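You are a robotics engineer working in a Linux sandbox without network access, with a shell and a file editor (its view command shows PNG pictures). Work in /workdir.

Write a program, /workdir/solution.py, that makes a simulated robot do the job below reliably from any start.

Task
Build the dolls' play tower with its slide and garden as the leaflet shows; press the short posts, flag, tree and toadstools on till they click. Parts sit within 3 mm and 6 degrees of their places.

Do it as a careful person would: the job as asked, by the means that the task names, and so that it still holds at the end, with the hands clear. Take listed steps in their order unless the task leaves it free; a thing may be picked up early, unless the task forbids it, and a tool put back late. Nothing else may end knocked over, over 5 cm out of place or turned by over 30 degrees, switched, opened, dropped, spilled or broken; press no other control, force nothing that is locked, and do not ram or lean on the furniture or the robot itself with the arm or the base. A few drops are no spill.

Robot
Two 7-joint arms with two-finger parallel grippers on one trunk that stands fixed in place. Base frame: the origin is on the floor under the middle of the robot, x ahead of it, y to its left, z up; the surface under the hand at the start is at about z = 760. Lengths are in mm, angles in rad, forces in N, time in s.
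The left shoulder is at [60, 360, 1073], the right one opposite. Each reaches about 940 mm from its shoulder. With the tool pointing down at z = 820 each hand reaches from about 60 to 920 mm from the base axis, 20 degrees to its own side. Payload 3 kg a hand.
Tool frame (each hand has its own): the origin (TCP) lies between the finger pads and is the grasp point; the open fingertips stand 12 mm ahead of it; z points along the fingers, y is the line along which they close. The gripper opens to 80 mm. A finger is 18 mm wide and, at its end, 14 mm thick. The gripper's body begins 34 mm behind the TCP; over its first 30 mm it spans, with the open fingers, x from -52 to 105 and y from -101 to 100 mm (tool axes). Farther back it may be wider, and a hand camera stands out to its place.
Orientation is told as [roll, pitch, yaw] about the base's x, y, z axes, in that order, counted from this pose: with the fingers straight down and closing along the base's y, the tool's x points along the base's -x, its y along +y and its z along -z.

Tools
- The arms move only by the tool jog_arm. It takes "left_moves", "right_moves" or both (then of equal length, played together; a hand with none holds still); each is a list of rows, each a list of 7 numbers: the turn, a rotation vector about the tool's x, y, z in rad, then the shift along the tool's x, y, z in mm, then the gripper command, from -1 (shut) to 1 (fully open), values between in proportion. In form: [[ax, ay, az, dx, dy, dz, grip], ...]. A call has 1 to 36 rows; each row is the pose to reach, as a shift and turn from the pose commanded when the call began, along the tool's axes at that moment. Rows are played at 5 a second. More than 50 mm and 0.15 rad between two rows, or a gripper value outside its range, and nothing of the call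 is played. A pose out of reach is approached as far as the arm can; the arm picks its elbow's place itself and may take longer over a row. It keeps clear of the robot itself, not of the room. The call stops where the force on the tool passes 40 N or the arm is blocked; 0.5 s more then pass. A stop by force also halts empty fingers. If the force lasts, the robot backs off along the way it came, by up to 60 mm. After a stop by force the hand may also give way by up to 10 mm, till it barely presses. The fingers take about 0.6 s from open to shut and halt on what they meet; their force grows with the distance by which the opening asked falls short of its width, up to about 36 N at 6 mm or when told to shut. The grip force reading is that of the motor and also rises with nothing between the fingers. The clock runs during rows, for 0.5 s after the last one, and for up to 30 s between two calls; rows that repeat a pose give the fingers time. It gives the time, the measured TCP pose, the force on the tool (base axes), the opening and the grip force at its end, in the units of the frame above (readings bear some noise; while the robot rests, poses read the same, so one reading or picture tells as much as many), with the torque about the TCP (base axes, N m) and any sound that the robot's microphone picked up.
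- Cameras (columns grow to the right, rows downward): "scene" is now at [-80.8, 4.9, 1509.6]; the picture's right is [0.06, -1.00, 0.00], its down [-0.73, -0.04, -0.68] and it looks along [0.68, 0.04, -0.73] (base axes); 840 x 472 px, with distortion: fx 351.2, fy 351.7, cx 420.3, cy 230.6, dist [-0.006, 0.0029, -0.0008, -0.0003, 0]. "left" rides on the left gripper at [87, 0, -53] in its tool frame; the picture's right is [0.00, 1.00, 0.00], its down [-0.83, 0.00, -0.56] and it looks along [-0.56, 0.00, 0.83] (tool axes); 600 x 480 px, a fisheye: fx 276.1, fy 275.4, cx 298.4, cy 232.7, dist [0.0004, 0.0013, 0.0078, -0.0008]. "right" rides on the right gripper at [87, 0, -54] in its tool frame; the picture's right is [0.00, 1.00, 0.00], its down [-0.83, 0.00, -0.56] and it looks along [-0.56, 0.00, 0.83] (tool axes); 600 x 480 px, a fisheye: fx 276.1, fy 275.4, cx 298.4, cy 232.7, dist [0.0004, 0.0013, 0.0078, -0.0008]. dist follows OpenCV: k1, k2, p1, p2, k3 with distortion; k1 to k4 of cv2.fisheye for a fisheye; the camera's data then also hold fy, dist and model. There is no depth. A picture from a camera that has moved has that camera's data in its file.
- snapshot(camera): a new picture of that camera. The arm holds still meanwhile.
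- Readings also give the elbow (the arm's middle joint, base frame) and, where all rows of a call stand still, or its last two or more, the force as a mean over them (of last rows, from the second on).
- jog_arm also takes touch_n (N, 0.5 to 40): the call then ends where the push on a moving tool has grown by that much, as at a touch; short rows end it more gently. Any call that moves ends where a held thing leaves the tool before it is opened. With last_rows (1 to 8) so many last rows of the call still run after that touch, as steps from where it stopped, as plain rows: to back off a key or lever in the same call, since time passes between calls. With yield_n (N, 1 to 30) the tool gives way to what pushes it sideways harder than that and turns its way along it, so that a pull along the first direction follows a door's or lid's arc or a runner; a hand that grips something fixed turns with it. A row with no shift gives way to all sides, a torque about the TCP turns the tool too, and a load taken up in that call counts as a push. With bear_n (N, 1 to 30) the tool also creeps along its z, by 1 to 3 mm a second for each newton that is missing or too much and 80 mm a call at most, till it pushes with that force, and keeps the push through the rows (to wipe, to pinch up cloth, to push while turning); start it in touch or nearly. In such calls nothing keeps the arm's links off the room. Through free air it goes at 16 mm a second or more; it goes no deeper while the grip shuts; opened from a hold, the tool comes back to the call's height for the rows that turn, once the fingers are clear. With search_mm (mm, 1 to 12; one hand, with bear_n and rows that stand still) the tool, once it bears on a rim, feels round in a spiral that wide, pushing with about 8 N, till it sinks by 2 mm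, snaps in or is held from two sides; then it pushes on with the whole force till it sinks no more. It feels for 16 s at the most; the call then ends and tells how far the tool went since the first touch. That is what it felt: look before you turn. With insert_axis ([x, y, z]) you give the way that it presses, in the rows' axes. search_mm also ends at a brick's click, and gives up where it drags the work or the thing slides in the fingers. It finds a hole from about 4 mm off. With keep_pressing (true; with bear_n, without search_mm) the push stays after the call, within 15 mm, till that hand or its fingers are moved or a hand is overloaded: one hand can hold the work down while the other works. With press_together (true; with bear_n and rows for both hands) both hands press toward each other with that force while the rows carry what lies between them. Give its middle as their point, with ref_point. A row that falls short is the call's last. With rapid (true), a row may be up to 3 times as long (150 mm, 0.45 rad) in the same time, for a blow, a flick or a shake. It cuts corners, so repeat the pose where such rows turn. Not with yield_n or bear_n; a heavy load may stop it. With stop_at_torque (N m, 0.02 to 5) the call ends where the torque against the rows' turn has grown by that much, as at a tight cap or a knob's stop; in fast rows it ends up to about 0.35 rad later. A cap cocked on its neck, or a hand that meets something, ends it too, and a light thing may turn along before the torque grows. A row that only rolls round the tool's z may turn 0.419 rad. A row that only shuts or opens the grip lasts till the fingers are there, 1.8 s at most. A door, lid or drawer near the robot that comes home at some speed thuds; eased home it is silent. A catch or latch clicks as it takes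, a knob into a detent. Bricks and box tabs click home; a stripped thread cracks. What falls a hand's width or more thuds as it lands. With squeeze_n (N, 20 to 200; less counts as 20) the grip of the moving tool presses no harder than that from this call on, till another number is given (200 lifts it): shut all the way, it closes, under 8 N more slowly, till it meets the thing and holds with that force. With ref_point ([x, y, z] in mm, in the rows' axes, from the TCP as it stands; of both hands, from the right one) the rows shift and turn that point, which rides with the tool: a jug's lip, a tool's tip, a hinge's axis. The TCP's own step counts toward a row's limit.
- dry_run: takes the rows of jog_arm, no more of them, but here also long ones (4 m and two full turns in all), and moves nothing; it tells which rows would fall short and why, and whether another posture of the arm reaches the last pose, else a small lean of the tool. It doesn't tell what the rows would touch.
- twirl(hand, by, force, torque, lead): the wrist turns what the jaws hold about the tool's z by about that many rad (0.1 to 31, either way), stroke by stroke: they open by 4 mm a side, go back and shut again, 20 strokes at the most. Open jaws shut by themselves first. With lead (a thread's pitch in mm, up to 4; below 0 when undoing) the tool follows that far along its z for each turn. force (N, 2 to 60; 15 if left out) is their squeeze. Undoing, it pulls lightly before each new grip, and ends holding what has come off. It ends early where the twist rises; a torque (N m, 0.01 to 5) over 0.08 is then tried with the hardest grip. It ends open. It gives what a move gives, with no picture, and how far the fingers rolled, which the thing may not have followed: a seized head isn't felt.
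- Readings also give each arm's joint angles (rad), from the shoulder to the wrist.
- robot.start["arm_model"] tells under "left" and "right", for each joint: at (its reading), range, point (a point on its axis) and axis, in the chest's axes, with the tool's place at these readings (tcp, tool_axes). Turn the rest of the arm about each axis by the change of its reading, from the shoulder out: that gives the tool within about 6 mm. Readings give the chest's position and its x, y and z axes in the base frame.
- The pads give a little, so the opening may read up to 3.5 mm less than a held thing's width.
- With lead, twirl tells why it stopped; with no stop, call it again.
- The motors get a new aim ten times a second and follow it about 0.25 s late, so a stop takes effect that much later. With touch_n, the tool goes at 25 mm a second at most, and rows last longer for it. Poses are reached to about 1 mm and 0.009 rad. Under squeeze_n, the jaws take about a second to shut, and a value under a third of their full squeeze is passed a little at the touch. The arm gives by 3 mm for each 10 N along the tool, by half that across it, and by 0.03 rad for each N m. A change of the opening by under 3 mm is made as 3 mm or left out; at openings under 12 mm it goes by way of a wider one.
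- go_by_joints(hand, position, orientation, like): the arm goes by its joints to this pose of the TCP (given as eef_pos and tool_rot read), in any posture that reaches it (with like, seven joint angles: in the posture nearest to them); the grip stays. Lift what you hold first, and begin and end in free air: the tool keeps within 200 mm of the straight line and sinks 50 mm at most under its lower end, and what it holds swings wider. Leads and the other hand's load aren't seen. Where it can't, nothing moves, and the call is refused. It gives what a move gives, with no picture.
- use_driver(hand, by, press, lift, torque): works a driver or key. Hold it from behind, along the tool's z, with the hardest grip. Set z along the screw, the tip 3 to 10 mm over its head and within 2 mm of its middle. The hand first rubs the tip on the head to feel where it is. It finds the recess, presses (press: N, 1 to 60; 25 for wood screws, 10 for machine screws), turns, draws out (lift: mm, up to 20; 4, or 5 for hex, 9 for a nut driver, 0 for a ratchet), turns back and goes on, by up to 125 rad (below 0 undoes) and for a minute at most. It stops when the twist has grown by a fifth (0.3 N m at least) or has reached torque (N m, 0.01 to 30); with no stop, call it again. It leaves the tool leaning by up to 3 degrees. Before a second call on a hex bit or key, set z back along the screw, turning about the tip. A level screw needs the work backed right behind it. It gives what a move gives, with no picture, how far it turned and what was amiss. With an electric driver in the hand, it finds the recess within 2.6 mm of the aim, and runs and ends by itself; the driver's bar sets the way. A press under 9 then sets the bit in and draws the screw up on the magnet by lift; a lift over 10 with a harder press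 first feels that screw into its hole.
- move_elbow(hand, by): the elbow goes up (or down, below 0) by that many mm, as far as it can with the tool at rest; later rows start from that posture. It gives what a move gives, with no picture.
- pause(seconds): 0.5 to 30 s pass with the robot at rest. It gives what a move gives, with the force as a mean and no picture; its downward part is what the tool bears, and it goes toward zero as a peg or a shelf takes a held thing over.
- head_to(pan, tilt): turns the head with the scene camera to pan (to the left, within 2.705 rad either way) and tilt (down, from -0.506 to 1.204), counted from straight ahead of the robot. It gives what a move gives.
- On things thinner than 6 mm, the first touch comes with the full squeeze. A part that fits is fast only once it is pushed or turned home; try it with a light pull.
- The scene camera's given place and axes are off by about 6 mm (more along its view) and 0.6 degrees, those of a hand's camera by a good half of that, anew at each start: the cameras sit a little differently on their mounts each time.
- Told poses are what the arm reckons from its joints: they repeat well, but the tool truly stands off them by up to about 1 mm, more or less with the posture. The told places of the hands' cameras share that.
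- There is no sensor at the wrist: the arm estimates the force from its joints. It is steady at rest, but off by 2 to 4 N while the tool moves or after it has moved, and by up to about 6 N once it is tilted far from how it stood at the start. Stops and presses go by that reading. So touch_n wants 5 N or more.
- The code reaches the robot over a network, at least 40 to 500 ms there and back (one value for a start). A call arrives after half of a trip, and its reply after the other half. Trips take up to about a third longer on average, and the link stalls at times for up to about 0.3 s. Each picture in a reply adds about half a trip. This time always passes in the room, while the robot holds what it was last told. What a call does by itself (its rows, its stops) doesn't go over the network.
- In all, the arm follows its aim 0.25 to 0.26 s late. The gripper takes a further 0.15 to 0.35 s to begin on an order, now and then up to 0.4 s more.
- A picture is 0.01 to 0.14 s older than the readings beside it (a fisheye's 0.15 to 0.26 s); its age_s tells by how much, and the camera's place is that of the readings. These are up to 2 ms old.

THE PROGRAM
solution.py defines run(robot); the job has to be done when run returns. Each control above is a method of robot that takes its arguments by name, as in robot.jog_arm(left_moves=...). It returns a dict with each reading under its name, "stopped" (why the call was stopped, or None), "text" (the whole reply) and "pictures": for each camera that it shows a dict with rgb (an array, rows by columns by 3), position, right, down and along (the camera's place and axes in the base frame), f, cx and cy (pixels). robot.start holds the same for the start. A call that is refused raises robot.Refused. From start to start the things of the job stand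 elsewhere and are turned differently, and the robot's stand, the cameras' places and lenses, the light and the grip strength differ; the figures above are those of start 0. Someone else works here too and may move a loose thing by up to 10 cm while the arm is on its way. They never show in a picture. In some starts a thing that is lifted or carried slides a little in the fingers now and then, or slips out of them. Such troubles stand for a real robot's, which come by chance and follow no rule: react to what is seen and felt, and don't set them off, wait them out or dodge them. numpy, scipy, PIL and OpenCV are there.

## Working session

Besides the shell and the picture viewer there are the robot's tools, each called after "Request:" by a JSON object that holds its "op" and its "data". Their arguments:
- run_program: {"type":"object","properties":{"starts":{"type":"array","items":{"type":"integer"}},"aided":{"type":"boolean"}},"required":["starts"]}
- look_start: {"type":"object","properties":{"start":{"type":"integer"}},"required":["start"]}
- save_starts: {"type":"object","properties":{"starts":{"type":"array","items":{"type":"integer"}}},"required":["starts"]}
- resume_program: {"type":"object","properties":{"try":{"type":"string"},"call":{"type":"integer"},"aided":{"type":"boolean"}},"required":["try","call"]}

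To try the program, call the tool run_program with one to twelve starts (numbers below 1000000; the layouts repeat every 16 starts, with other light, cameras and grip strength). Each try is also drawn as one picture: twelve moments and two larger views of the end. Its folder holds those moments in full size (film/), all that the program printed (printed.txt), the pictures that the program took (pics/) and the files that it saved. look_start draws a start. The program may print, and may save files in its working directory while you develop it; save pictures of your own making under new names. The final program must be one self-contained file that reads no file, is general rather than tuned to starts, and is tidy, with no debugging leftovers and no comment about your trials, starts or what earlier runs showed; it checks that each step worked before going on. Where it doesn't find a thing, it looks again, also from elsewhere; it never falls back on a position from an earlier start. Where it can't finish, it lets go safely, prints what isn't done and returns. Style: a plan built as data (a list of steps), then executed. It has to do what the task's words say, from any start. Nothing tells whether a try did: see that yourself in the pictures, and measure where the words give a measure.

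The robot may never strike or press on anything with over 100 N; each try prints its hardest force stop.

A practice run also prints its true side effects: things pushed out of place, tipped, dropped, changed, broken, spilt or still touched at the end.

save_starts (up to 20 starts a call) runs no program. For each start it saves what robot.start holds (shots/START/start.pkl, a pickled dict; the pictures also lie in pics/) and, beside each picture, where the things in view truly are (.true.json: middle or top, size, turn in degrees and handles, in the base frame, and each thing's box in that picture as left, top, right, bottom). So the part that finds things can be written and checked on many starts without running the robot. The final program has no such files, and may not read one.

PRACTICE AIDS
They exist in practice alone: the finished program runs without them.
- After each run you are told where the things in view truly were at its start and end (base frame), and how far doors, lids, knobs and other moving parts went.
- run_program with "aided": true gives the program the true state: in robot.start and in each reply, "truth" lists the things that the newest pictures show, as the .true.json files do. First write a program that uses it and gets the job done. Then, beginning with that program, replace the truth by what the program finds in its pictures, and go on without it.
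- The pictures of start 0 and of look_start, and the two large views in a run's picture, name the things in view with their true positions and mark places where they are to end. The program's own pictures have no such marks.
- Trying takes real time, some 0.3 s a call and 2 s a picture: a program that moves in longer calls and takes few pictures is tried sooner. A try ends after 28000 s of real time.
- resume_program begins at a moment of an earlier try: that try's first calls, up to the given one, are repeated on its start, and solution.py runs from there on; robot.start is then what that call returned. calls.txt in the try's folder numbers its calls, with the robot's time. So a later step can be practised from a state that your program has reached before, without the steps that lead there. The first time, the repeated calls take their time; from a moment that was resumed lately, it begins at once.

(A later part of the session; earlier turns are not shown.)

```bash
cd /workdir; cat src/c_vision.py
```

```text
# ---------------------------------------------------------------------------
# Pictures and fitting outlines to them
# ---------------------------------------------------------------------------

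# Each colour's ranges of hue (degrees) and saturation.
COLOURS = {
    "red": [(-10, 13, 0.45, 2), (-5, 8, 0.3, 2)], "brown": [(13, 30, 0.3, 0.74), (13, 48, 0.46, 0.72)],
    "yellow": [(32, 60, 0.6, 2)], "sand": [(18, 62, 0.14, 2)], "lawn": [(71, 115, 0.3, 2)], "leaf": [(99, 150, 0.23, 2)],
    "teal": [(160, 204, 0.28, 2)], "blue": [(200, 236, 0.3, 2)], "purple": [(244, 294, 0.2, 2)],
    "magenta": [(298, 344, 0.26, 2)], "pink": [(-32, 14, 0.16, 0.56)],
}


def ramp(values, middle, width):
    return np.clip((values - middle) / width + 0.5, 0, 1)


def told_pose(picture):
    """The camera's pose as the robot tells it."""
    left, _, right = np.linalg.svd(np.array([picture["right"], picture["down"], picture["along"]], float).T)
    pose = shift(*picture["position"])
    pose[:3, :3] = left @ right
    return pose


def white_balance(picture):
    """The gains that make the white palm at the picture's foot look white."""
    palm = np.median(np.asarray(picture["rgb"])[-40:-10, 200:-200, :3].reshape(-1, 3), axis=0) + 1
    return (palm.mean() / palm).astype(np.float32)


class View:
    """A hand camera's picture with its lens, its pose, and how likely each pixel has a colour."""

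    def __init__(self, picture, arm):
        self.arm, self.told = arm, told_pose(picture)
        self.focal = np.array([picture["f"], picture.get("fy", picture["f"])], float)
        self.centre = np.array([picture["cx"], picture["cy"]], float)
        self.dist = np.array(picture.get("dist", np.zeros(4)), float)
        rgb = np.asarray(picture["rgb"], np.float32)[..., :3] / 255
        self.size = np.array(rgb.shape[1::-1])
        self.rgb = rgb * arm.white_balance
        self.hsv = cv2.cvtColor(cv2.GaussianBlur(self.rgb, (0, 0), 0.7), cv2.COLOR_RGB2HSV)
        self.maps = {}

    @property
    def pose(self):
        return self.told @ self.arm.mount

    def _bend(self, angle):
        square = angle * angle
        k = self.dist
        return 1 + square * (k[0] + square * (k[1] + square * (k[2] + square * k[3])))

    def pixels(self, points):
        """Where points in the camera's frame show."""
        off = np.hypot(points[..., :1], points[..., 1:2]) + 1e-9
        angle = np.arctan2(off, points[..., 2:])
        return points[..., :2] / off * angle * self._bend(np.minimum(angle, 1.3)) * self.focal + self.centre

    def rays(self, pixels):
        """The directions in the camera's frame that show at these pixels."""
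        flat = (pixels - self.centre) / self.focal
        bent = np.linalg.norm(flat, axis=-1, keepdims=True) + 1e-9
        angle = bent
        for _ in range(5):
            angle = bent / self._bend(angle)
        return np.concatenate([flat / bent * np.sin(angle), np.cos(angle)], -1)

    def shows(self, pixels, margin=4):
        inside = ((pixels > margin) & (pixels < self.size - 1 - margin)).all(-1)
        return inside & (np.linalg.norm((pixels - self.centre) / self.focal, axis=-1) < 1.05)

    @cached_property
    def coarse_rays(self):
        """The directions in the base frame that show at every fourth pixel."""
        return self.rays(np.mgrid[:self.size[1]:4, :self.size[0]:4][::-1].transpose(1, 2, 0) + 1.5) @ self.pose[:3, :3].T

    def depths(self, shape, pose):
        """How far away a shape at a pose is along the coarse rays; infinite where they miss it."""
        eye, rays = apply(inverse(pose), self.pose[:3, 3]), self.coarse_rays @ pose[:3, :3]
        near = np.linalg.norm(np.cross(rays, shape.middle - eye), axis=-1) < shape.radius
        depths = np.full(near.shape, np.inf, np.float32)
        depths[near] = shape.entry(eye, rays[near])
        return depths

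    def enlarged(self, coarse):
        return cv2.resize(coarse.astype(np.float32), tuple(map(int, self.size)))

    @cached_property
    def open_part(self):
        """1 where the picture shows the room, 0 outside the lens's circle and on the hand."""
        return self.enlarged(np.isinf(self.depths(self.hand, self.tool)) & self.shows(self.pixels(self.coarse_rays @ self.pose[:3, :3])))

    def likely(self, colour):
        if colour not in self.maps:
            hue, saturation, value = cv2.split(self.hsv)
            if colour in COLOURS:
                chance = ramp(value, 0.08, 0.06) * np.maximum.reduce([
                    ramp(-np.abs(wrap(hue - (first + last) / 2, 360)), (first - last) / 2, 6)
                    * ramp(saturation, least, 0.1) * ramp(-saturation, -most, 0.1) for first, last, least, most in COLOURS[colour]])
                if colour == "leaf":
                    apples = cv2.dilate(self.likely("red"), np.ones((3, 3))) * cv2.dilate(chance, np.ones((9, 9)))
                    chance = np.minimum(chance + apples, 1)
            elif colour == "white":
                chance = ramp(-saturation, -0.19, 0.1) * ramp(value, 0.28, 0.1)
            elif colour == "bright":
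                palest = np.clip(0.75 * cv2.blur(saturation, (41, 41)), 0.19, 0.28)
                white = ramp(palest - saturation, 0, 0.08) * ramp(value, 0.22, 0.1)
                nearby = cv2.blur(value * white, (9, 9)) / (cv2.blur(white, (9, 9)) + 1e-3)
                chance = white * ramp(value / (nearby + 1e-3), 0.89, 0.12)
            else:
                chance = ramp(-value / (cv2.blur(value, (41, 41)) + 1e-3), -0.55, 0.3)
            self.maps[colour] = chance.astype(np.float32)
        return self.maps[colour]

    @cached_property
    def bare(self):
        """How likely each pixel shows the table, a tray or the plate."""
        return np.maximum.reduce([self.likely(colour) for colour in ("white", "sand", "lawn")])

    def single_out_white(self):
        """From now on, white counts only on narrow things that are lighter than what lies round them."""
        grey = cv2.GaussianBlur(self.rgb.min(2), (0, 0), 0.7)
        lighter = cv2.morphologyEx(grey, cv2.MORPH_TOPHAT, np.ones((27, 27))) / (grey + 1e-3)
        self.maps["bright"] = self.likely("bright") * ramp(lighter, 0.12, 0.08)


def sample(image, pixels):
    """The image's values at a two-dimensional array of pixels."""
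    return cv2.remap(image, pixels.astype(np.float32), None, cv2.INTER_LINEAR)


@dataclass
class Edges:
    """Outline points of a model and the picture's edges that were found beside them."""
    points: np.ndarray
    normals: np.ndarray
    weights: np.ndarray
    focal: float
    sought: float = 0.0       # the length of the outline in view
    filled: float = 0.0       # of that, with the colour on its inside
    blind: float = 0.0        # of that, with the colour on both sides

    def misses(self, pose):
        """By how many pixels the points miss their edges, with the model at this pose in the camera's frame."""
        return (unit(apply(pose, self.points)) * self.normals).sum(1) * self.focal


def find_edges(view, shape, colour, pose, reach, blockers=()):
    """Seeks the rim of a colour within reach (pixels) of the outline of a shape at a pose in the camera's frame."""
    points, tangents, outward = shape.outline(inverse(pose)[:3, 3])
    seen = apply(pose, points)
    tangents, outward = tangents @ pose[:3, :3].T, outward @ pose[:3, :3].T
    depth, rays = np.linalg.norm(seen, axis=1), unit(seen)
    pixels = view.pixels(seen)
    keep = view.shows(pixels)
    for other, other_pose in blockers:
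        back = inverse(other_pose)
        for side in (-0.008, 0.008):
            keep[keep] = other.entry(back[:3, 3], (rays + side * outward)[keep] @ back[:3, :3].T) > depth[keep] - 1
    if not keep.any():
        return Edges(np.zeros((0, 3)), np.zeros((0, 3)), np.zeros(0), view.focal[0])
    points, tangents, outward, depth, rays, pixels = (a[keep] for a in (points, tangents, outward, depth, rays, pixels))
    lengths = np.minimum(np.linalg.norm(np.cross(rays, tangents), axis=1) / depth * view.focal[0], 3)
    across = unit(view.pixels(rays + 0.002 * outward) - pixels)

    pad = 9
    offsets = np.arange(-int(2 * reach) - pad, int(2 * reach) + pad + 1) / 2
    lines = pixels[:, None] + across[:, None] * offsets[:, None]
    likely = sample(view.likely(colour), lines)
    summed = np.cumsum(likely, axis=1)
    spots = np.arange(pad, len(offsets) - pad)
    drop = (summed[:, spots - 1] - summed[:, spots - 5] - summed[:, spots + 4] + summed[:, spots]) / 4
    best = np.argmax(drop * (1 - 0.4 * (offsets[spots] / reach) ** 2), axis=1)
    row = np.arange(len(points))
    found = drop[row, best] > 0.35
    spot = spots[best]

    colours = sample(view.rgb, lines)[row[:, None], spot[:, None] + np.arange(-7, 8)]
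    contrast = unit(colours[:, 2:5].mean(1) - colours[:, 10:13].mean(1))
    profile = (colours * contrast[:, None]).sum(2)
    slope = profile[:, :-4] + profile[:, 1:-3] - profile[:, 3:-1] - profile[:, 4:]
    peak = np.argmax(slope[:, 1:-1], axis=1) + 1
    before, at, after = (slope[row, peak + k] for k in (-1, 0, 1))
    found &= (at >= before) & (at >= after) & (at > 0.02)
    fine = 0.5 * (before - after) / np.minimum(before - 2 * at + after, -1e-6)
    offset = offsets[spot] + (peak - 5 + np.clip(fine, -1, 1)) / 2

    normals = unit(np.cross(view.rays(pixels + across * offset[:, None]), tangents))
    normals *= np.sign((normals * outward).sum(1))[:, None]
    filled = likely[:, (offsets > -3.2) & (offsets < -0.7)].max(1) > 0.5
    blind = ~found & (likely[:, np.abs(offsets) < 2.7].min(1) > 0.5)
    return Edges(points[found], normals[found], lengths[found], view.focal[0], lengths.sum(), lengths @ filled, lengths @ blind)


@dataclass
class Fit:
    values: np.ndarray
    matched: float            # the length of the outline that lies on an edge
    sought: float             # the length of the outline in view
    share: float              # the matched part of the outline, leaving out where no edge could show
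    filled: float             # the part of the outline with the colour on its inside
    against: Callable         # gives, for other values, the matched length that they would clearly miss

    @property
    def faint(self):
        return self.share > 0.28 and self.filled > 0.5 and self.matched > 100

    @property
    def good(self):
        return self.share > 0.45 and self.filled > 0.6

    @property
    def sure(self):
        return self.share > 0.65 and self.filled > 0.78

    @property
    def score(self):
        return self.matched * self.share * self.filled


def fit(sights, poses_at, sigmas, reaches=(8, 4, 2), start=None, swell=0.25):
    """Finds the values that lay outlines best on the pictures' edges.

    sights lists (view, shape, colour, blockers); poses_at(values) gives each sight's pose in its camera's
    frame; sigmas tell how far from 0 each value is expected, and swell by how many pixels the whole outline
    may look larger or smaller than it is.
    """
    sigmas = np.append(sigmas, swell)
    values = np.zeros(len(sigmas)) if start is None else np.append(start, 0.0)
    for reach in reaches:
        edges = [find_edges(view, shape, colour, pose, reach, blockers)
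                 for (view, shape, colour, blockers), pose in zip(sights, poses_at(values[:-1]))]
        lengths = np.concatenate([e.weights for e in edges])

        def misses(at):
            return np.concatenate([e.misses(pose) for e, pose in zip(edges, poses_at(at[:-1]))]) + at[-1]

        now = misses(values)
        slopes = np.column_stack([(misses(values + 1e-5 * step) - now) / 1e-5 for step in np.eye(len(values))])
        change = np.zeros(len(values))
        for scale in np.geomspace(reach / 1.5, max(reach / 5, 0.4), 6):
            weights = 0.3 * lengths / (1 + ((now + slopes @ change) / scale) ** 2) ** 2
            stiffness = slopes.T @ (slopes * weights[:, None]) + np.diag(sigmas ** -2)
            change = -np.linalg.solve(stiffness, slopes.T @ (weights * now) + values / sigmas ** 2)
        values = values + change
    on_edge = lengths * (np.abs(misses(values)) < 1.2)
    sought, filled, blind = np.sum([(e.sought, e.filled, e.blind) for e in edges], axis=0)
    return Fit(values[:-1], on_edge.sum(), sought, on_edge.sum() / max(sought - blind, 0.6 * sought, 1), filled / max(sought, 1),
               lambda other: on_edge @ (np.abs(misses(np.append(other, values[-1]))) > 3))


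def level_grid(step):
    """Points at z = 0 all over the part of the table that the arms may reach."""
    return np.stack(np.meshgrid(np.arange(250, 1050, step), np.arange(-700, 700, step), 0.0, indexing="ij"), -1)[:, :, 0]


def flat_guesses(views, kind, floor):
    """Lists (score, pose) where a large flat rectangle of the kind's colour may lie."""
    step, half = 5.0, kind.looks[0][0].high
    cells = level_grid(step) + UP * (floor + half[2])
    votes, voters = 0, 0.1
    for view in views:
        pixels = view.pixels(apply(inverse(view.pose), cells))
        shown = sample(view.open_part, pixels)
        votes += sample(view.likely(kind.colour) - 0.8 * view.bare, pixels) * shown
        voters += sample(view.bare, pixels) * shown
    span = np.arange(-46, 47) * step
    window = np.stack(np.meshgrid(span, span, 0.0, indexing="ij"), -1)[:, :, 0]
    yaws = np.arange(0, math.pi, 3 * DEG)
    scores = []
    for yaw in yaws:
        outside = (np.abs(apply(turn(z=-yaw), window)[..., :2]) - half[:2]).max(-1)
        within, band = outside < 0, (outside > 3) & (outside < 18)
        scores.append(cv2.filter2D(votes / voters, -1, within / within.sum() - band / band.sum(), borderType=cv2.BORDER_CONSTANT))
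    best, best_yaw = np.max(scores, axis=0), yaws[np.argmax(scores, axis=0)]
    peaks = np.argwhere((best == cv2.dilate(best, np.ones((25, 25), np.uint8))) & (best > 0.15))
    return [(float(best[i, j]), shift(*cells[i, j, :2], floor) @ turn(z=best_yaw[i, j] + flip))
            for i, j in peaks for flip in (0, math.pi)[:2 // kind.folds]]


def likely_cells(views, kind, cells, step):
    """Marks the cells of a level grid where the views show a patch of the kind's colour that is not too large."""
    radius = kind.solid.radius / step
    near, large = (np.ones((2 * int(size * radius) + 1,) * 2, np.uint8) for size in (0.45, 1.1))
    votes, voters = 0, 0
    for view in views:
        pixels = view.pixels(apply(inverse(view.pose), cells))
        shown = sample(view.open_part, pixels)
        patch = (sample(view.likely(kind.colour), pixels) * shown > 0.5).astype(np.uint8)
        votes = votes + cv2.dilate(cv2.morphologyEx(patch, cv2.MORPH_TOPHAT, large), near) * shown
        voters = voters + shown
    return votes > np.maximum(0.6 * voters, 0.5)


def outline_scores(views, kind, pose, offsets, width):
    """How well the kind's outline parts its colour from the rest, at a pose shifted by each of the offsets."""
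    shape = kind.looks[0][0]
    total, weight = 0, 0.3
    for view in views:
        in_camera = inverse(view.pose) @ pose
        shifts = offsets @ view.pose[:3, :3]
        middles = apply(in_camera, shape.middle) + shifts
        shown = sample(view.open_part, view.pixels(middles)[None])[0]
        points, _, outward = shape.outline(inverse(in_camera)[:3, 3], 30)
        if not shown.any() or not len(points):
            continue
        aside = outward * max(width, 1.5 * np.linalg.norm(middles[0]) / view.focal[0])
        pixels = view.pixels((apply(in_camera, np.vstack([points - aside, points + aside])) + shifts[:, None]).astype(np.float32))
        inner, outer = np.hsplit(sample(view.likely(kind.colour), pixels), 2)
        open_part = sample(view.open_part, pixels[:, len(points):])
        total = total + ((inner - outer) * open_part).mean(1) * shown
        weight = weight + open_part.mean(1) * shown
    return total / weight + np.zeros(len(offsets))


def guesses(views, kind, rest, floor, allowed):
    """Lists (score, pose) where the kind may lie in a resting pose; floor and allowed are functions of points."""
    middle = apply(rest, kind.looks[0][0].middle)
    step = float(np.clip(kind.solid.radius / 16, 2.5, 8))
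    cells = level_grid(step)
    cells[..., 2] = floor(cells) + middle[2]
    cells = cells[likely_cells(views, kind, cells, step) & allowed(cells)]
    folds = kind.folds if lean(rest) < 0.1 else 1
    yaws = np.arange(0, 2 * math.pi / folds, min(1.8 * step / kind.solid.radius, 0.3)) if folds else [0.0]
    tiles = np.unique(cells[:, :2] // (14 * step), axis=0, return_inverse=True)[1].ravel()
    found = []
    for tile in np.unique(tiles):
        spots = cells[tiles == tile]
        for yaw in yaws:
            pose = shift(*spots.mean(0)) @ turn(z=yaw) @ shift(*-middle) @ rest
            offsets = spots - spots.mean(0)
            scores = outline_scores(views, kind, pose, offsets, step)
            found.append((float(scores.max()), shift(*offsets[scores.argmax()]) @ pose))
    return found


def guesses_at(views, kind, spot):
    """Lists (score, pose) for the kind in every attitude, with its middle near a spot."""
    shape = kind.looks[0][0]
    step = max(shape.radius / 8, 2.5)
    offsets = np.array(list(product(range(-2, 3), repeat=3))) * step
    found = []
    for attitude in kind.attitudes:
        pose = shift(*spot) @ attitude @ shift(*-shape.surface.mean(0))
        scores = outline_scores(views, kind, pose, offsets, step)
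        found.append((float(scores.max()), shift(*offsets[scores.argmax()]) @ pose))
    return found
```

```bash
cd /workdir; cat src/d_arm.py src/i_builder.py
```

```text
# ---------------------------------------------------------------------------
# The arms
# ---------------------------------------------------------------------------

FULL_OPENING = 80.0
WRIST_BACK, WRIST_OFFSET = 207.0, 88.0
UPPER_ARM, FOREARM = 326.6, 392.8
SHORTEST_STRETCH, LONGEST_STRETCH = 220.0, 708.0
SPIN_RANGE = (-201 * DEG, 112 * DEG)
LEAST_BEND = 45 * DEG         # between the fingers and the line from the shoulder to the wrist
GREATEST_SWIVEL = 28 * DEG    # of the elbow from its highest place
PARKED_HAND, PARKED_FOREARM = (380, 520), (170, 400)      # ahead and to the arm's own side
ARM_GAP = 270.0               # from the wrist to the other arm's parked forearm
GIVE = 0.55                   # mm for each newton
GUARD = 9.0                   # the force at which a move near things ends
TOUCHED, OVERLOADED, LEFT_THE_TOOL = "changed by as much as was asked", "passed its limit", "left the tool"


@cache
def hand_boxes(opening):
    """The hand as (lowest corner, highest corner) of boxes in the tool's frame, each mirrored in y; pads first."""
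    inner = opening / 2
    return np.array([
        [(-9, inner, -7), (9, inner + 14, 12)],
        [(-10, inner + 1, -15), (10, inner + 19, -7)],
        [(-11, inner + 3, -34), (11, inner + 26, -15)],
        [(-22, -103, -75), (22, 103, -34)],
        [(-32, -103, -112), (32, 103, -75)],
        [(-53, -17, -85), (-20, 17, -44)],
        [(75, -15, -88), (112, 15, -46)],
        [(20, -15, -105), (100, 15, -80)],
        [(-46, -90, -160), (46, 90, -112)],
        [(-48, -48, -270), (48, 48, -160)],
    ], np.float32)


# The dark pads as they show with the fingers wide open.
OPEN_PADS = [Shape([box((-9.3, 9.9), (side * 40.55, side * 49.1), (-5.5, 8.5))]) for side in (1, -1)]


def hand_in_view(opening):
    """The fingers and the palm, which hide a part of each picture."""
    pieces = [box(*corners.T) for corners in hand_boxes(opening)[:4]]
    return Shape(pieces + [piece * [1, -1, 1] for piece in pieces[:3]], 200)


class Trouble(Exception):
    """A move or a check that did not work."""


class Changed(Trouble):
    """Something is no longer where it was."""


class Arm:
    """One arm with its gripper and camera: what it can reach, and the calls that move it."""

    def __init__(self, robot, name):
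        self.robot, self.name = robot, name
        self.side = 1 if name == "left" else -1
        self.shoulder = np.add(robot.start["chest position"], robot.start["arm_model"][name]["point"][1])
        self.clicks = 0
        self._read(robot.start)
        self.opening = FULL_OPENING
        self.camera = inverse(self.pose) @ told_pose(robot.start["pictures"][name])
        self.mount = np.eye(4)
        self.white_balance = white_balance(robot.start["pictures"][name])
        self.failures = []        # the tool's poses at which something did not work

    def _read(self, reply):
        self.reply = reply
        self.pose = shift(*reply[f"{self.name}_eef_pos"])
        self.pose[:3, :3] = Rotation.from_euler("xyz", reply[f"{self.name}_tool_rot"]).as_matrix() @ FINGERS_DOWN[:3, :3]
        self.width = reply[f"{self.name}_width"]
        self.force = np.array(reply[f"{self.name}_ft_force"], float)
        self.elbow = np.array(reply[f"{self.name}_elbow"], float)
        self.clicks += any(sound in str(reply.get("heard")) for sound in ("snap", "click"))
        if reply.get("heard"):
            trace("heard", reply["heard"])

    def _inward(self, position, axis):
        """The direction across the tool's axis in which the wrist joins the forearm."""
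        toward = self.shoulder - position + WRIST_BACK * axis
        return unit(toward - axis * (toward @ axis))

    def wrist(self, pose):
        position, axis = pose[:3, 3], pose[:3, 2]
        return position - WRIST_BACK * axis + WRIST_OFFSET * self._inward(position, axis)

    def stretch(self, pose):
        return float(np.linalg.norm(self.wrist(pose) - self.shoulder))

    def spin(self, pose):
        """About the angle of the last joint, counted alike for both arms."""
        inward = self._inward(pose[:3, 3], pose[:3, 2])
        middle = sum(SPIN_RANGE) / 2
        return wrap(self.side * math.atan2(inward @ pose[:3, 1], inward @ pose[:3, 0]) - middle) + middle

    def posed(self, position, axis, spin):
        """The tool's pose with this position, direction and angle of the last joint."""
        inward = self._inward(position, axis)
        pose = shift(*position)
        pose[:3, :3] = np.column_stack([inward, np.cross(axis, inward), axis])
        return pose @ turn(z=-self.side * spin)

    def gap_to_other(self, pose):
        x, y, _ = apply(pose, -UP * WRIST_BACK)
        return math.dist((x, -self.side * y), PARKED_FOREARM)

    def reaches(self, pose):
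        return (SHORTEST_STRETCH < self.stretch(pose) < LONGEST_STRETCH and SPIN_RANGE[0] < self.spin(pose) < SPIN_RANGE[1]
                and pose[:3, 2] @ unit(apply(pose, -UP * WRIST_BACK) - self.shoulder) < math.cos(LEAST_BEND)
                and self.gap_to_other(pose) > ARM_GAP)

    def drawn_in(self, pose):
        """The pose, moved level toward the shoulder or away from it as far as is needed to reach it."""
        offset = self.wrist(pose) - self.shoulder
        least, most = (math.sqrt(max(span ** 2 - offset[2] ** 2, 0)) for span in (SHORTEST_STRETCH + 100, LONGEST_STRETCH - 2))
        return shift(*unit(offset[:2]) * np.clip(np.linalg.norm(offset[:2]), least, most) - offset[:2]) @ pose

    def forearm(self, pose):
        """Points along the forearm, from the wrist on, with the elbow up."""
        wrist = self.wrist(pose)
        span = np.linalg.norm(self.shoulder - wrist)
        along = (self.shoulder - wrist) / span
        cosine = min((FOREARM ** 2 + span ** 2 - UPPER_ARM ** 2) / (2 * FOREARM * span), 1)
        direction = cosine * along + 0.5 * math.sqrt(1 - cosine ** 2) * unit(UP - along * along[2])
        return wrist + np.outer([0, 70, 140, 210], direction)

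    def between(self, start, goal, share):
        """The pose a share of the way from start to goal that keeps the last joint in its range."""
        spins = self.spin(start), self.spin(goal)
        if angle_between(start, goal) < 0.3 and abs(spins[1] - spins[0]) < math.pi:
            return blend(start, goal, share)
        position, axis, spin = (a + (b - a) * share for a, b in ((start[:3, 3], goal[:3, 3]), (start[:3, 2], goal[:3, 2]), spins))
        return self.posed(position, unit(axis), spin)

    def through(self, waypoints, step, angle=0.14):
        """Poses through the waypoints, with the first of them, no farther apart than step and angle."""
        poses = waypoints[:1]
        for start, goal in zip(waypoints, waypoints[1:]):
            count, leg = math.ceil(max(distance(start, goal) / step, 1)), None
            while not leg or max(map(angle_between, leg, leg[1:])) > angle:
                leg = [self.between(start, goal, share) for share in np.linspace(0, 1, count + 1)]
                count += 1 + count // 8
            if distance(start, goal) > 0.01 or angle_between(start, goal) > 1e-4:
                poses += leg[1:]
        return poses

    def outlook(self, target, distance_off, spin, tilt):
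        """The tool's pose from which the camera looks at the target, as nearly as the arm reaches."""
        toward = target - self.shoulder
        pose = turn(z=math.atan2(toward[1], toward[0]) + self.side * spin) @ turn(y=tilt) @ FINGERS_DOWN
        pose[:3, 3] = target - apply(pose @ self.camera, UP * distance_off)
        return self.drawn_in(pose)

    def _rows(self, poses):
        steps = [inverse(self.pose) @ pose for pose in poses]
        return [[*map(float, rotation_vector(step)), *map(float, step[:3, 3]), self.opening / 40 - 1] for step in steps]

    def _order(self, control, **arguments):
        try:
            self._read(control(**arguments))
        except self.robot.Refused as refusal:
            raise Trouble(f"refused: {refusal}") from refusal

    def play(self, poses, **options):
        """Plays the poses as rows. Gives the reason if the arm stopped on the way."""
        for first in range(0, len(poses), 36):
            if first:
                self.expect(poses[first - 1])
            self._order(self.robot.jog_arm, **{f"{self.name}_moves": self._rows(poses[first:first + 36])}, **options)
            if self.reply["stopped"]:
                return self.reply["stopped"]
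        return None

    def raise_elbow(self):
        """Brings an elbow that has sunk to one side up again, where the reach and the room are reckoned for it."""
        along = unit(self.wrist(self.pose) - self.shoulder)
        out, up = (unit(way - along * (way @ along)) for way in (self.elbow - self.shoulder, UP))
        if out @ up < math.cos(GREATEST_SWIVEL):
            e0, p0 = self.elbow, self.pose; q0 = self.reply[f"{self.name}_joint angles"]  # dev
            self._order(self.robot.move_elbow, hand=self.name, by=300)
            trace("elbow", self.name, round(math.acos(out @ up) / DEG), e0.round(), self.elbow.round(), round(distance(p0, self.pose), 1), np.array(q0), np.array(self.reply[f"{self.name}_joint angles"]))

    def path(self, waypoints, step):
        """Rows through the waypoints, easing round each."""
        poses = []
        for start, goal in zip([self.pose] + waypoints, waypoints):
            leg = self.through([start, goal], step)[1:]
            poses += leg + leg[-1:]
        return poses + waypoints[-1:]

    def expect(self, goal):
        if distance(self.pose, goal) > 10 or angle_between(self.pose, goal) > 0.07:
            trace("short", distance(self.pose, goal), angle_between(self.pose, goal), self.reply["text"][-300:])
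            raise Trouble("the arm fell short")

    def move(self, waypoints, step):
        stopped = self.play(self.path(waypoints, step))
        if stopped:
            raise Trouble(stopped)
        self.expect(waypoints[-1])

    def touch(self, poses, force):
        """Plays the poses till the force has grown by so much. Tells whether it has."""
        stopped = self.play(poses, touch_n=force)
        if stopped and TOUCHED not in stopped and OVERLOADED not in stopped:
            raise Trouble(stopped)
        return bool(stopped)

    def ease(self, waypoints, step=20.0):
        """Moves near things, and gives up if something resists twice in the same place."""
        poses, touched = self.path(waypoints, step), []
        while self.touch(poses, GUARD) and distance(self.pose, waypoints[-1]) > 2:
            trace("touched", round(distance(waypoints[-1], self.pose), 1), self.force)
            if len(touched) > 2 or any(distance(place, self.pose) < 2 for place in touched):
                raise Trouble("the hand met something")
            touched.append(self.pose)
            poses = poses[min(range(len(poses)), key=lambda k: distance(poses[k], self.pose)):]
        self.expect(waypoints[-1])

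    def push(self, way, force):
        """Goes slowly along a vector till the force has grown by so much. Tells whether it has."""
        return self.touch(self.path([shift(*way) @ self.pose], 1.0), force)

    def press(self, force):
        """Presses down from a touch, a little toward the shoulder, since the arm gives way outward under load."""
        inward = unit((self.shoulder - self.pose[:3, 3]) * [1, 1, 0])
        missing = max(force - max(self.force[2], 0), 5)
        start, way = self.pose, (0.15 * inward - UP) * (GIVE * missing + 3)
        if not self.push(way, missing):
            # Rows count from the pose that was asked, which now lies beyond the one that the hand has.
            self.play([shift(*(self.pose - start)[:3, 3] - way) @ self.pose])

    def grip(self, opening):
        self.opening = float(np.clip(opening, 0, FULL_OPENING))
        self.play([self.pose] * 2)

    def look(self):
        view = View(self.robot.snapshot(camera=self.name)["pictures"][self.name], self)
        self.pose = view.tool = view.told @ inverse(self.camera)
        view.hand = hand_in_view(self.width)
        return view


# ---------------------------------------------------------------------------
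# Carrying out the plan
# ---------------------------------------------------------------------------

DETOUR_COST = 3.5
AWKWARD_COST, WORST_COST = 35.0, 60.0
ATTEMPTS = 16
REPAIRS = 2
OVERVIEWS = [(0, -10, 260), (75, 0, 260), (-85, 0, 260), (-170, 5, 260)]


class Stuck(Exception):
    """The job cannot go on."""


class Builder(Handler):
    """Chooses the moves for each step and sees them through."""

    def loose(self, kind=None):
        return [part for part in self.table.parts if not (part.step or part.lost) and kind in (None, part.kind)]

    def in_the_way(self, step):
        return [part for part in self.others() if part in self.loose() and self.table.blocks(part, step)]

    def next_step(self, kind):
        return next(step for step in self.open_steps() if step.kind is kind)

    def open_steps(self):
        return [step for step in PLAN if not any(part.step is step for part in self.table.parts)]

    def set_aside(self, part, bound, away_from=None):
        """The best move that stands a part where it can be taken to its seat later, or None."""
        table, best, steps, step = self.table, None, self.open_steps(), self.next_step(part.kind)
        now, later = Planner(table, part), Planner(table, part, ahead=steps[:steps.index(step)])
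        for cost, stand, depth in table.stands(part):
            if distance(stand, part.pose) < 15 or (away_from is not None and distance(stand, away_from) < 140):
                continue
            move = now.transfer(self.arms, part, stand, depth, bound - cost)
            onward = move and later.transfer(self.arms, Thing(part.kind, stand), table.seat(step), step.travel,
                                             bound - cost - move.cost)
            if onward:
                best = move
                best.cost = bound = cost + move.cost + onward.cost
        return best

    def forward(self, part, step, bound):
        """The best move that brings a part to its seat, or else to a stand on the way there, or None."""
        move = Planner(self.table, part).transfer(self.arms, part, self.table.seat(step), step.travel, bound)
        if move:
            move.step, bound = step, move.cost
        return bound > DETOUR_COST and self.set_aside(part, bound - DETOUR_COST) or move

    def make_way(self, part, step, bound):
        """The best move that sets aside another part which is in the way of this one, or None."""
        best, seat = None, self.table.seat(step)
        for other in self.loose():
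            if other is not part and min(distance(other.pose, part.pose), distance(other.pose, seat)) < 140:
                freed = Planner(self.table, part, other).transfer(self.arms, part, seat, step.travel, bound)
                move = freed and self.set_aside(other, bound - freed.cost, part.pose)
                if move:
                    best = move
                    best.cost = bound = move.cost + freed.cost
        return best

    def lay_out(self, part, step):
        """The move that lays a part in the open, righted as far as may be and so that it can be taken on, or None."""
        planner = Planner(self.table, part)
        moves = list(islice(planner.lay_outs(self.arms, part), 8))
        for move in moves:
            if self.forward(Thing(part.kind, self.table.settled(part.kind, move.put.part)), step, AWKWARD_COST):
                return move
        if moves:
            return moves[0]
        take = planner.grab(self.arms, part)
        if take:
            return Move(part, take, None, take.cost, 0.0)
        gaps = {other: part.kind.solid.gap(apply(inverse(part.pose) @ other.pose, other.kind.solid.surface)).min()
                for other in self.loose() if other is not part}
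        neighbours = sorted((other for other in gaps if gaps[other] < 40), key=gaps.get)
        return next(filter(None, (self.set_aside(other, WORST_COST, part.pose) for other in neighbours)), None)

    def next_move(self, step):
        """The move that does the step, or one that leads up to it."""
        best, bound, parts = None, WORST_COST, self.in_the_way(step)
        for part in parts:
            if len(parts) > 1 or part.kind is not step.kind:
                move = self.set_aside(part, AWKWARD_COST, self.table.seat(step)) or self.lay_out(part, self.next_step(part.kind))
                if move:
                    return move
        parts = [part for part in parts if part.kind is step.kind] or self.loose(step.kind)
        for plan, extra in ((self.forward, 0), (self.make_way, DETOUR_COST)):
            for part in parts:
                move = bound > extra and plan(part, step, bound - extra)
                if move:
                    best, bound = move, move.cost + (0 if move.step else DETOUR_COST)
        for part in parts:
            if bound > AWKWARD_COST and (not best or lean(part.pose) > 0.1 and not part.laid_out):
                best = self.lay_out(part, step) or best
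        if not best:
            for part in parts:
                part.lost = True
            raise Trouble("no hand can bring the part to its place")
        return best

    def onward_move(self, step):
        """The move that brings the held part to its seat or else aside, in the grip that it has now, or None."""
        table, hold = self.table, self.hold
        part, best, bound = hold.part, None, WORST_COST
        goals = [(DETOUR_COST + 6 + cost, stand, depth, None) for cost, stand, depth in table.stands(part) if hold.setbacks < HOPELESS]
        if part.kind is step.kind and hold.setbacks < HOPELESS - 1 and not self.in_the_way(step):
            goals.insert(0, (0.0, table.seat(step), step.travel, step))
        planner, grip = Planner(table, part), replace(hold.grip, tool=inverse(hold.inside))
        for cost, goal, travel, its_step in goals:
            put = planner.reach(hold.arm, grip, part.kind, goal, travel + LIFT, bound - cost)
            if put:
                bound = cost + put.cost
                best = Move(part, None, put, bound, travel, its_step)
        return best

    def find_lost(self, kind):
        """Looks once for each thing that has gone missing, and again for those that are needed now."""
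        for thing in sorted(self.table.things, key=lambda thing: (thing.kind is not PLATE, thing.kind is not kind)):
            needed = thing.kind is PLATE or (thing.kind is kind and not self.loose(kind))
            while thing.lost and (thing.kind is PLATE or not self.hold) and thing.searches < (2 if needed else 1):
                self.find(thing)
        if self.table.plate.lost or not (self.hold or self.loose(kind)):
            raise Stuck(f"the {PLATE.name if self.table.plate.lost else kind.name} is not to be found")

    def advance(self, step):
        """Does the next thing that the step needs."""
        self.find_lost(step.kind)
        seated = [part for part in self.loose(step.kind) if self.table.sits(part, step)]
        if self.hold:
            move = self.onward_move(step)
            trace("=>", move and move.step and move.step.name, move and round(move.cost, 1))
            self.place(move) if move else self.lay_down()
        elif not seated:
            move = self.next_move(step)
            trace("==", move.part.kind.name, move.step and move.step.name, move.take.arm.name, round(math.acos(-move.take.tool[2, 2]) / DEG), move.put and round(math.acos(-move.put.tool[2, 2]) / DEG), move.put and move.take.grip.pinch.point, round(move.cost, 1))
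            self.pick(move.part, move.take) if move.put else self.snatch(move.part, move.take)
            self.lift()
            self.place(move) if move.put else self.lay_down()
        else:
            part = seated[0]
            for _ in range(2):
                if step.clicks and not part.clicked:
                    self.press_home(part, step)
            part.step, part.pose = step, aligned(part.kind, self.table.seat(step), part.pose)
        self.aim = None

    def carry_out(self, step):
        for _ in range(ATTEMPTS):
            if step not in self.open_steps():
                return
            try:
                self.advance(step)
            except Trouble as trouble:
                print(f"{step.name}: {trouble}")
                trace("TROUBLE", trouble)
                with suppress(Trouble):
                    self.recover(trouble)
        if step in self.open_steps():
            raise Stuck(f"{step.name} did not work")

    def inspect(self):
        """Looks at the tower from all round and opens again the steps whose parts are out of place and within reach."""
        table = self.table
        middle = table.plate.middle + 70 * UP
        arm = self.nearest_arm(middle)
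        views = self.look_round(arm, middle, OVERVIEWS)
        built = [part for part in table.parts if part.step]
        covered = [SANDPIT] + [part.step.host for part in built]
        with suppress(Changed):
            for part, sits in self.verdicts(views, [(part, part.step) for part in built if part.kind not in covered]).items():
                if not sits:
                    with suppress(Trouble):
                        self.check_seat(part, part.step, arm, views)

    def build(self):
        """Carries out the plan, going back to any step that an inspection opens again."""
        for count, step in enumerate(PLAN, 1):
            self.carry_out(step)
            for _ in range(REPAIRS * step.inspected):
                self.inspect()
                undone = [step for step in self.open_steps() if step in PLAN[:count]]
                if not undone:
                    break
                for again in undone:
                    self.carry_out(again)

    def finish(self):
        """Lets go of what is held and takes the hands clear."""
        with suppress(Trouble):
            if self.hold:
                self.lay_down()
        for arm in sorted(self.arms, key=lambda arm: -abs(arm.pose[1, 3])):
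            with suppress(Trouble):
                self.park(arm)


def run(robot):
    builder = Builder(robot)
    try:
        builder.prepare()
        builder.build()
    except (Trouble, Stuck) as trouble:
        print(f"Stopped: {trouble}")
    builder.finish()
    undone = [step.name for step in builder.open_steps()]
    print(f"Not done: {', '.join(undone)}" if undone else "The play tower is built.")
```

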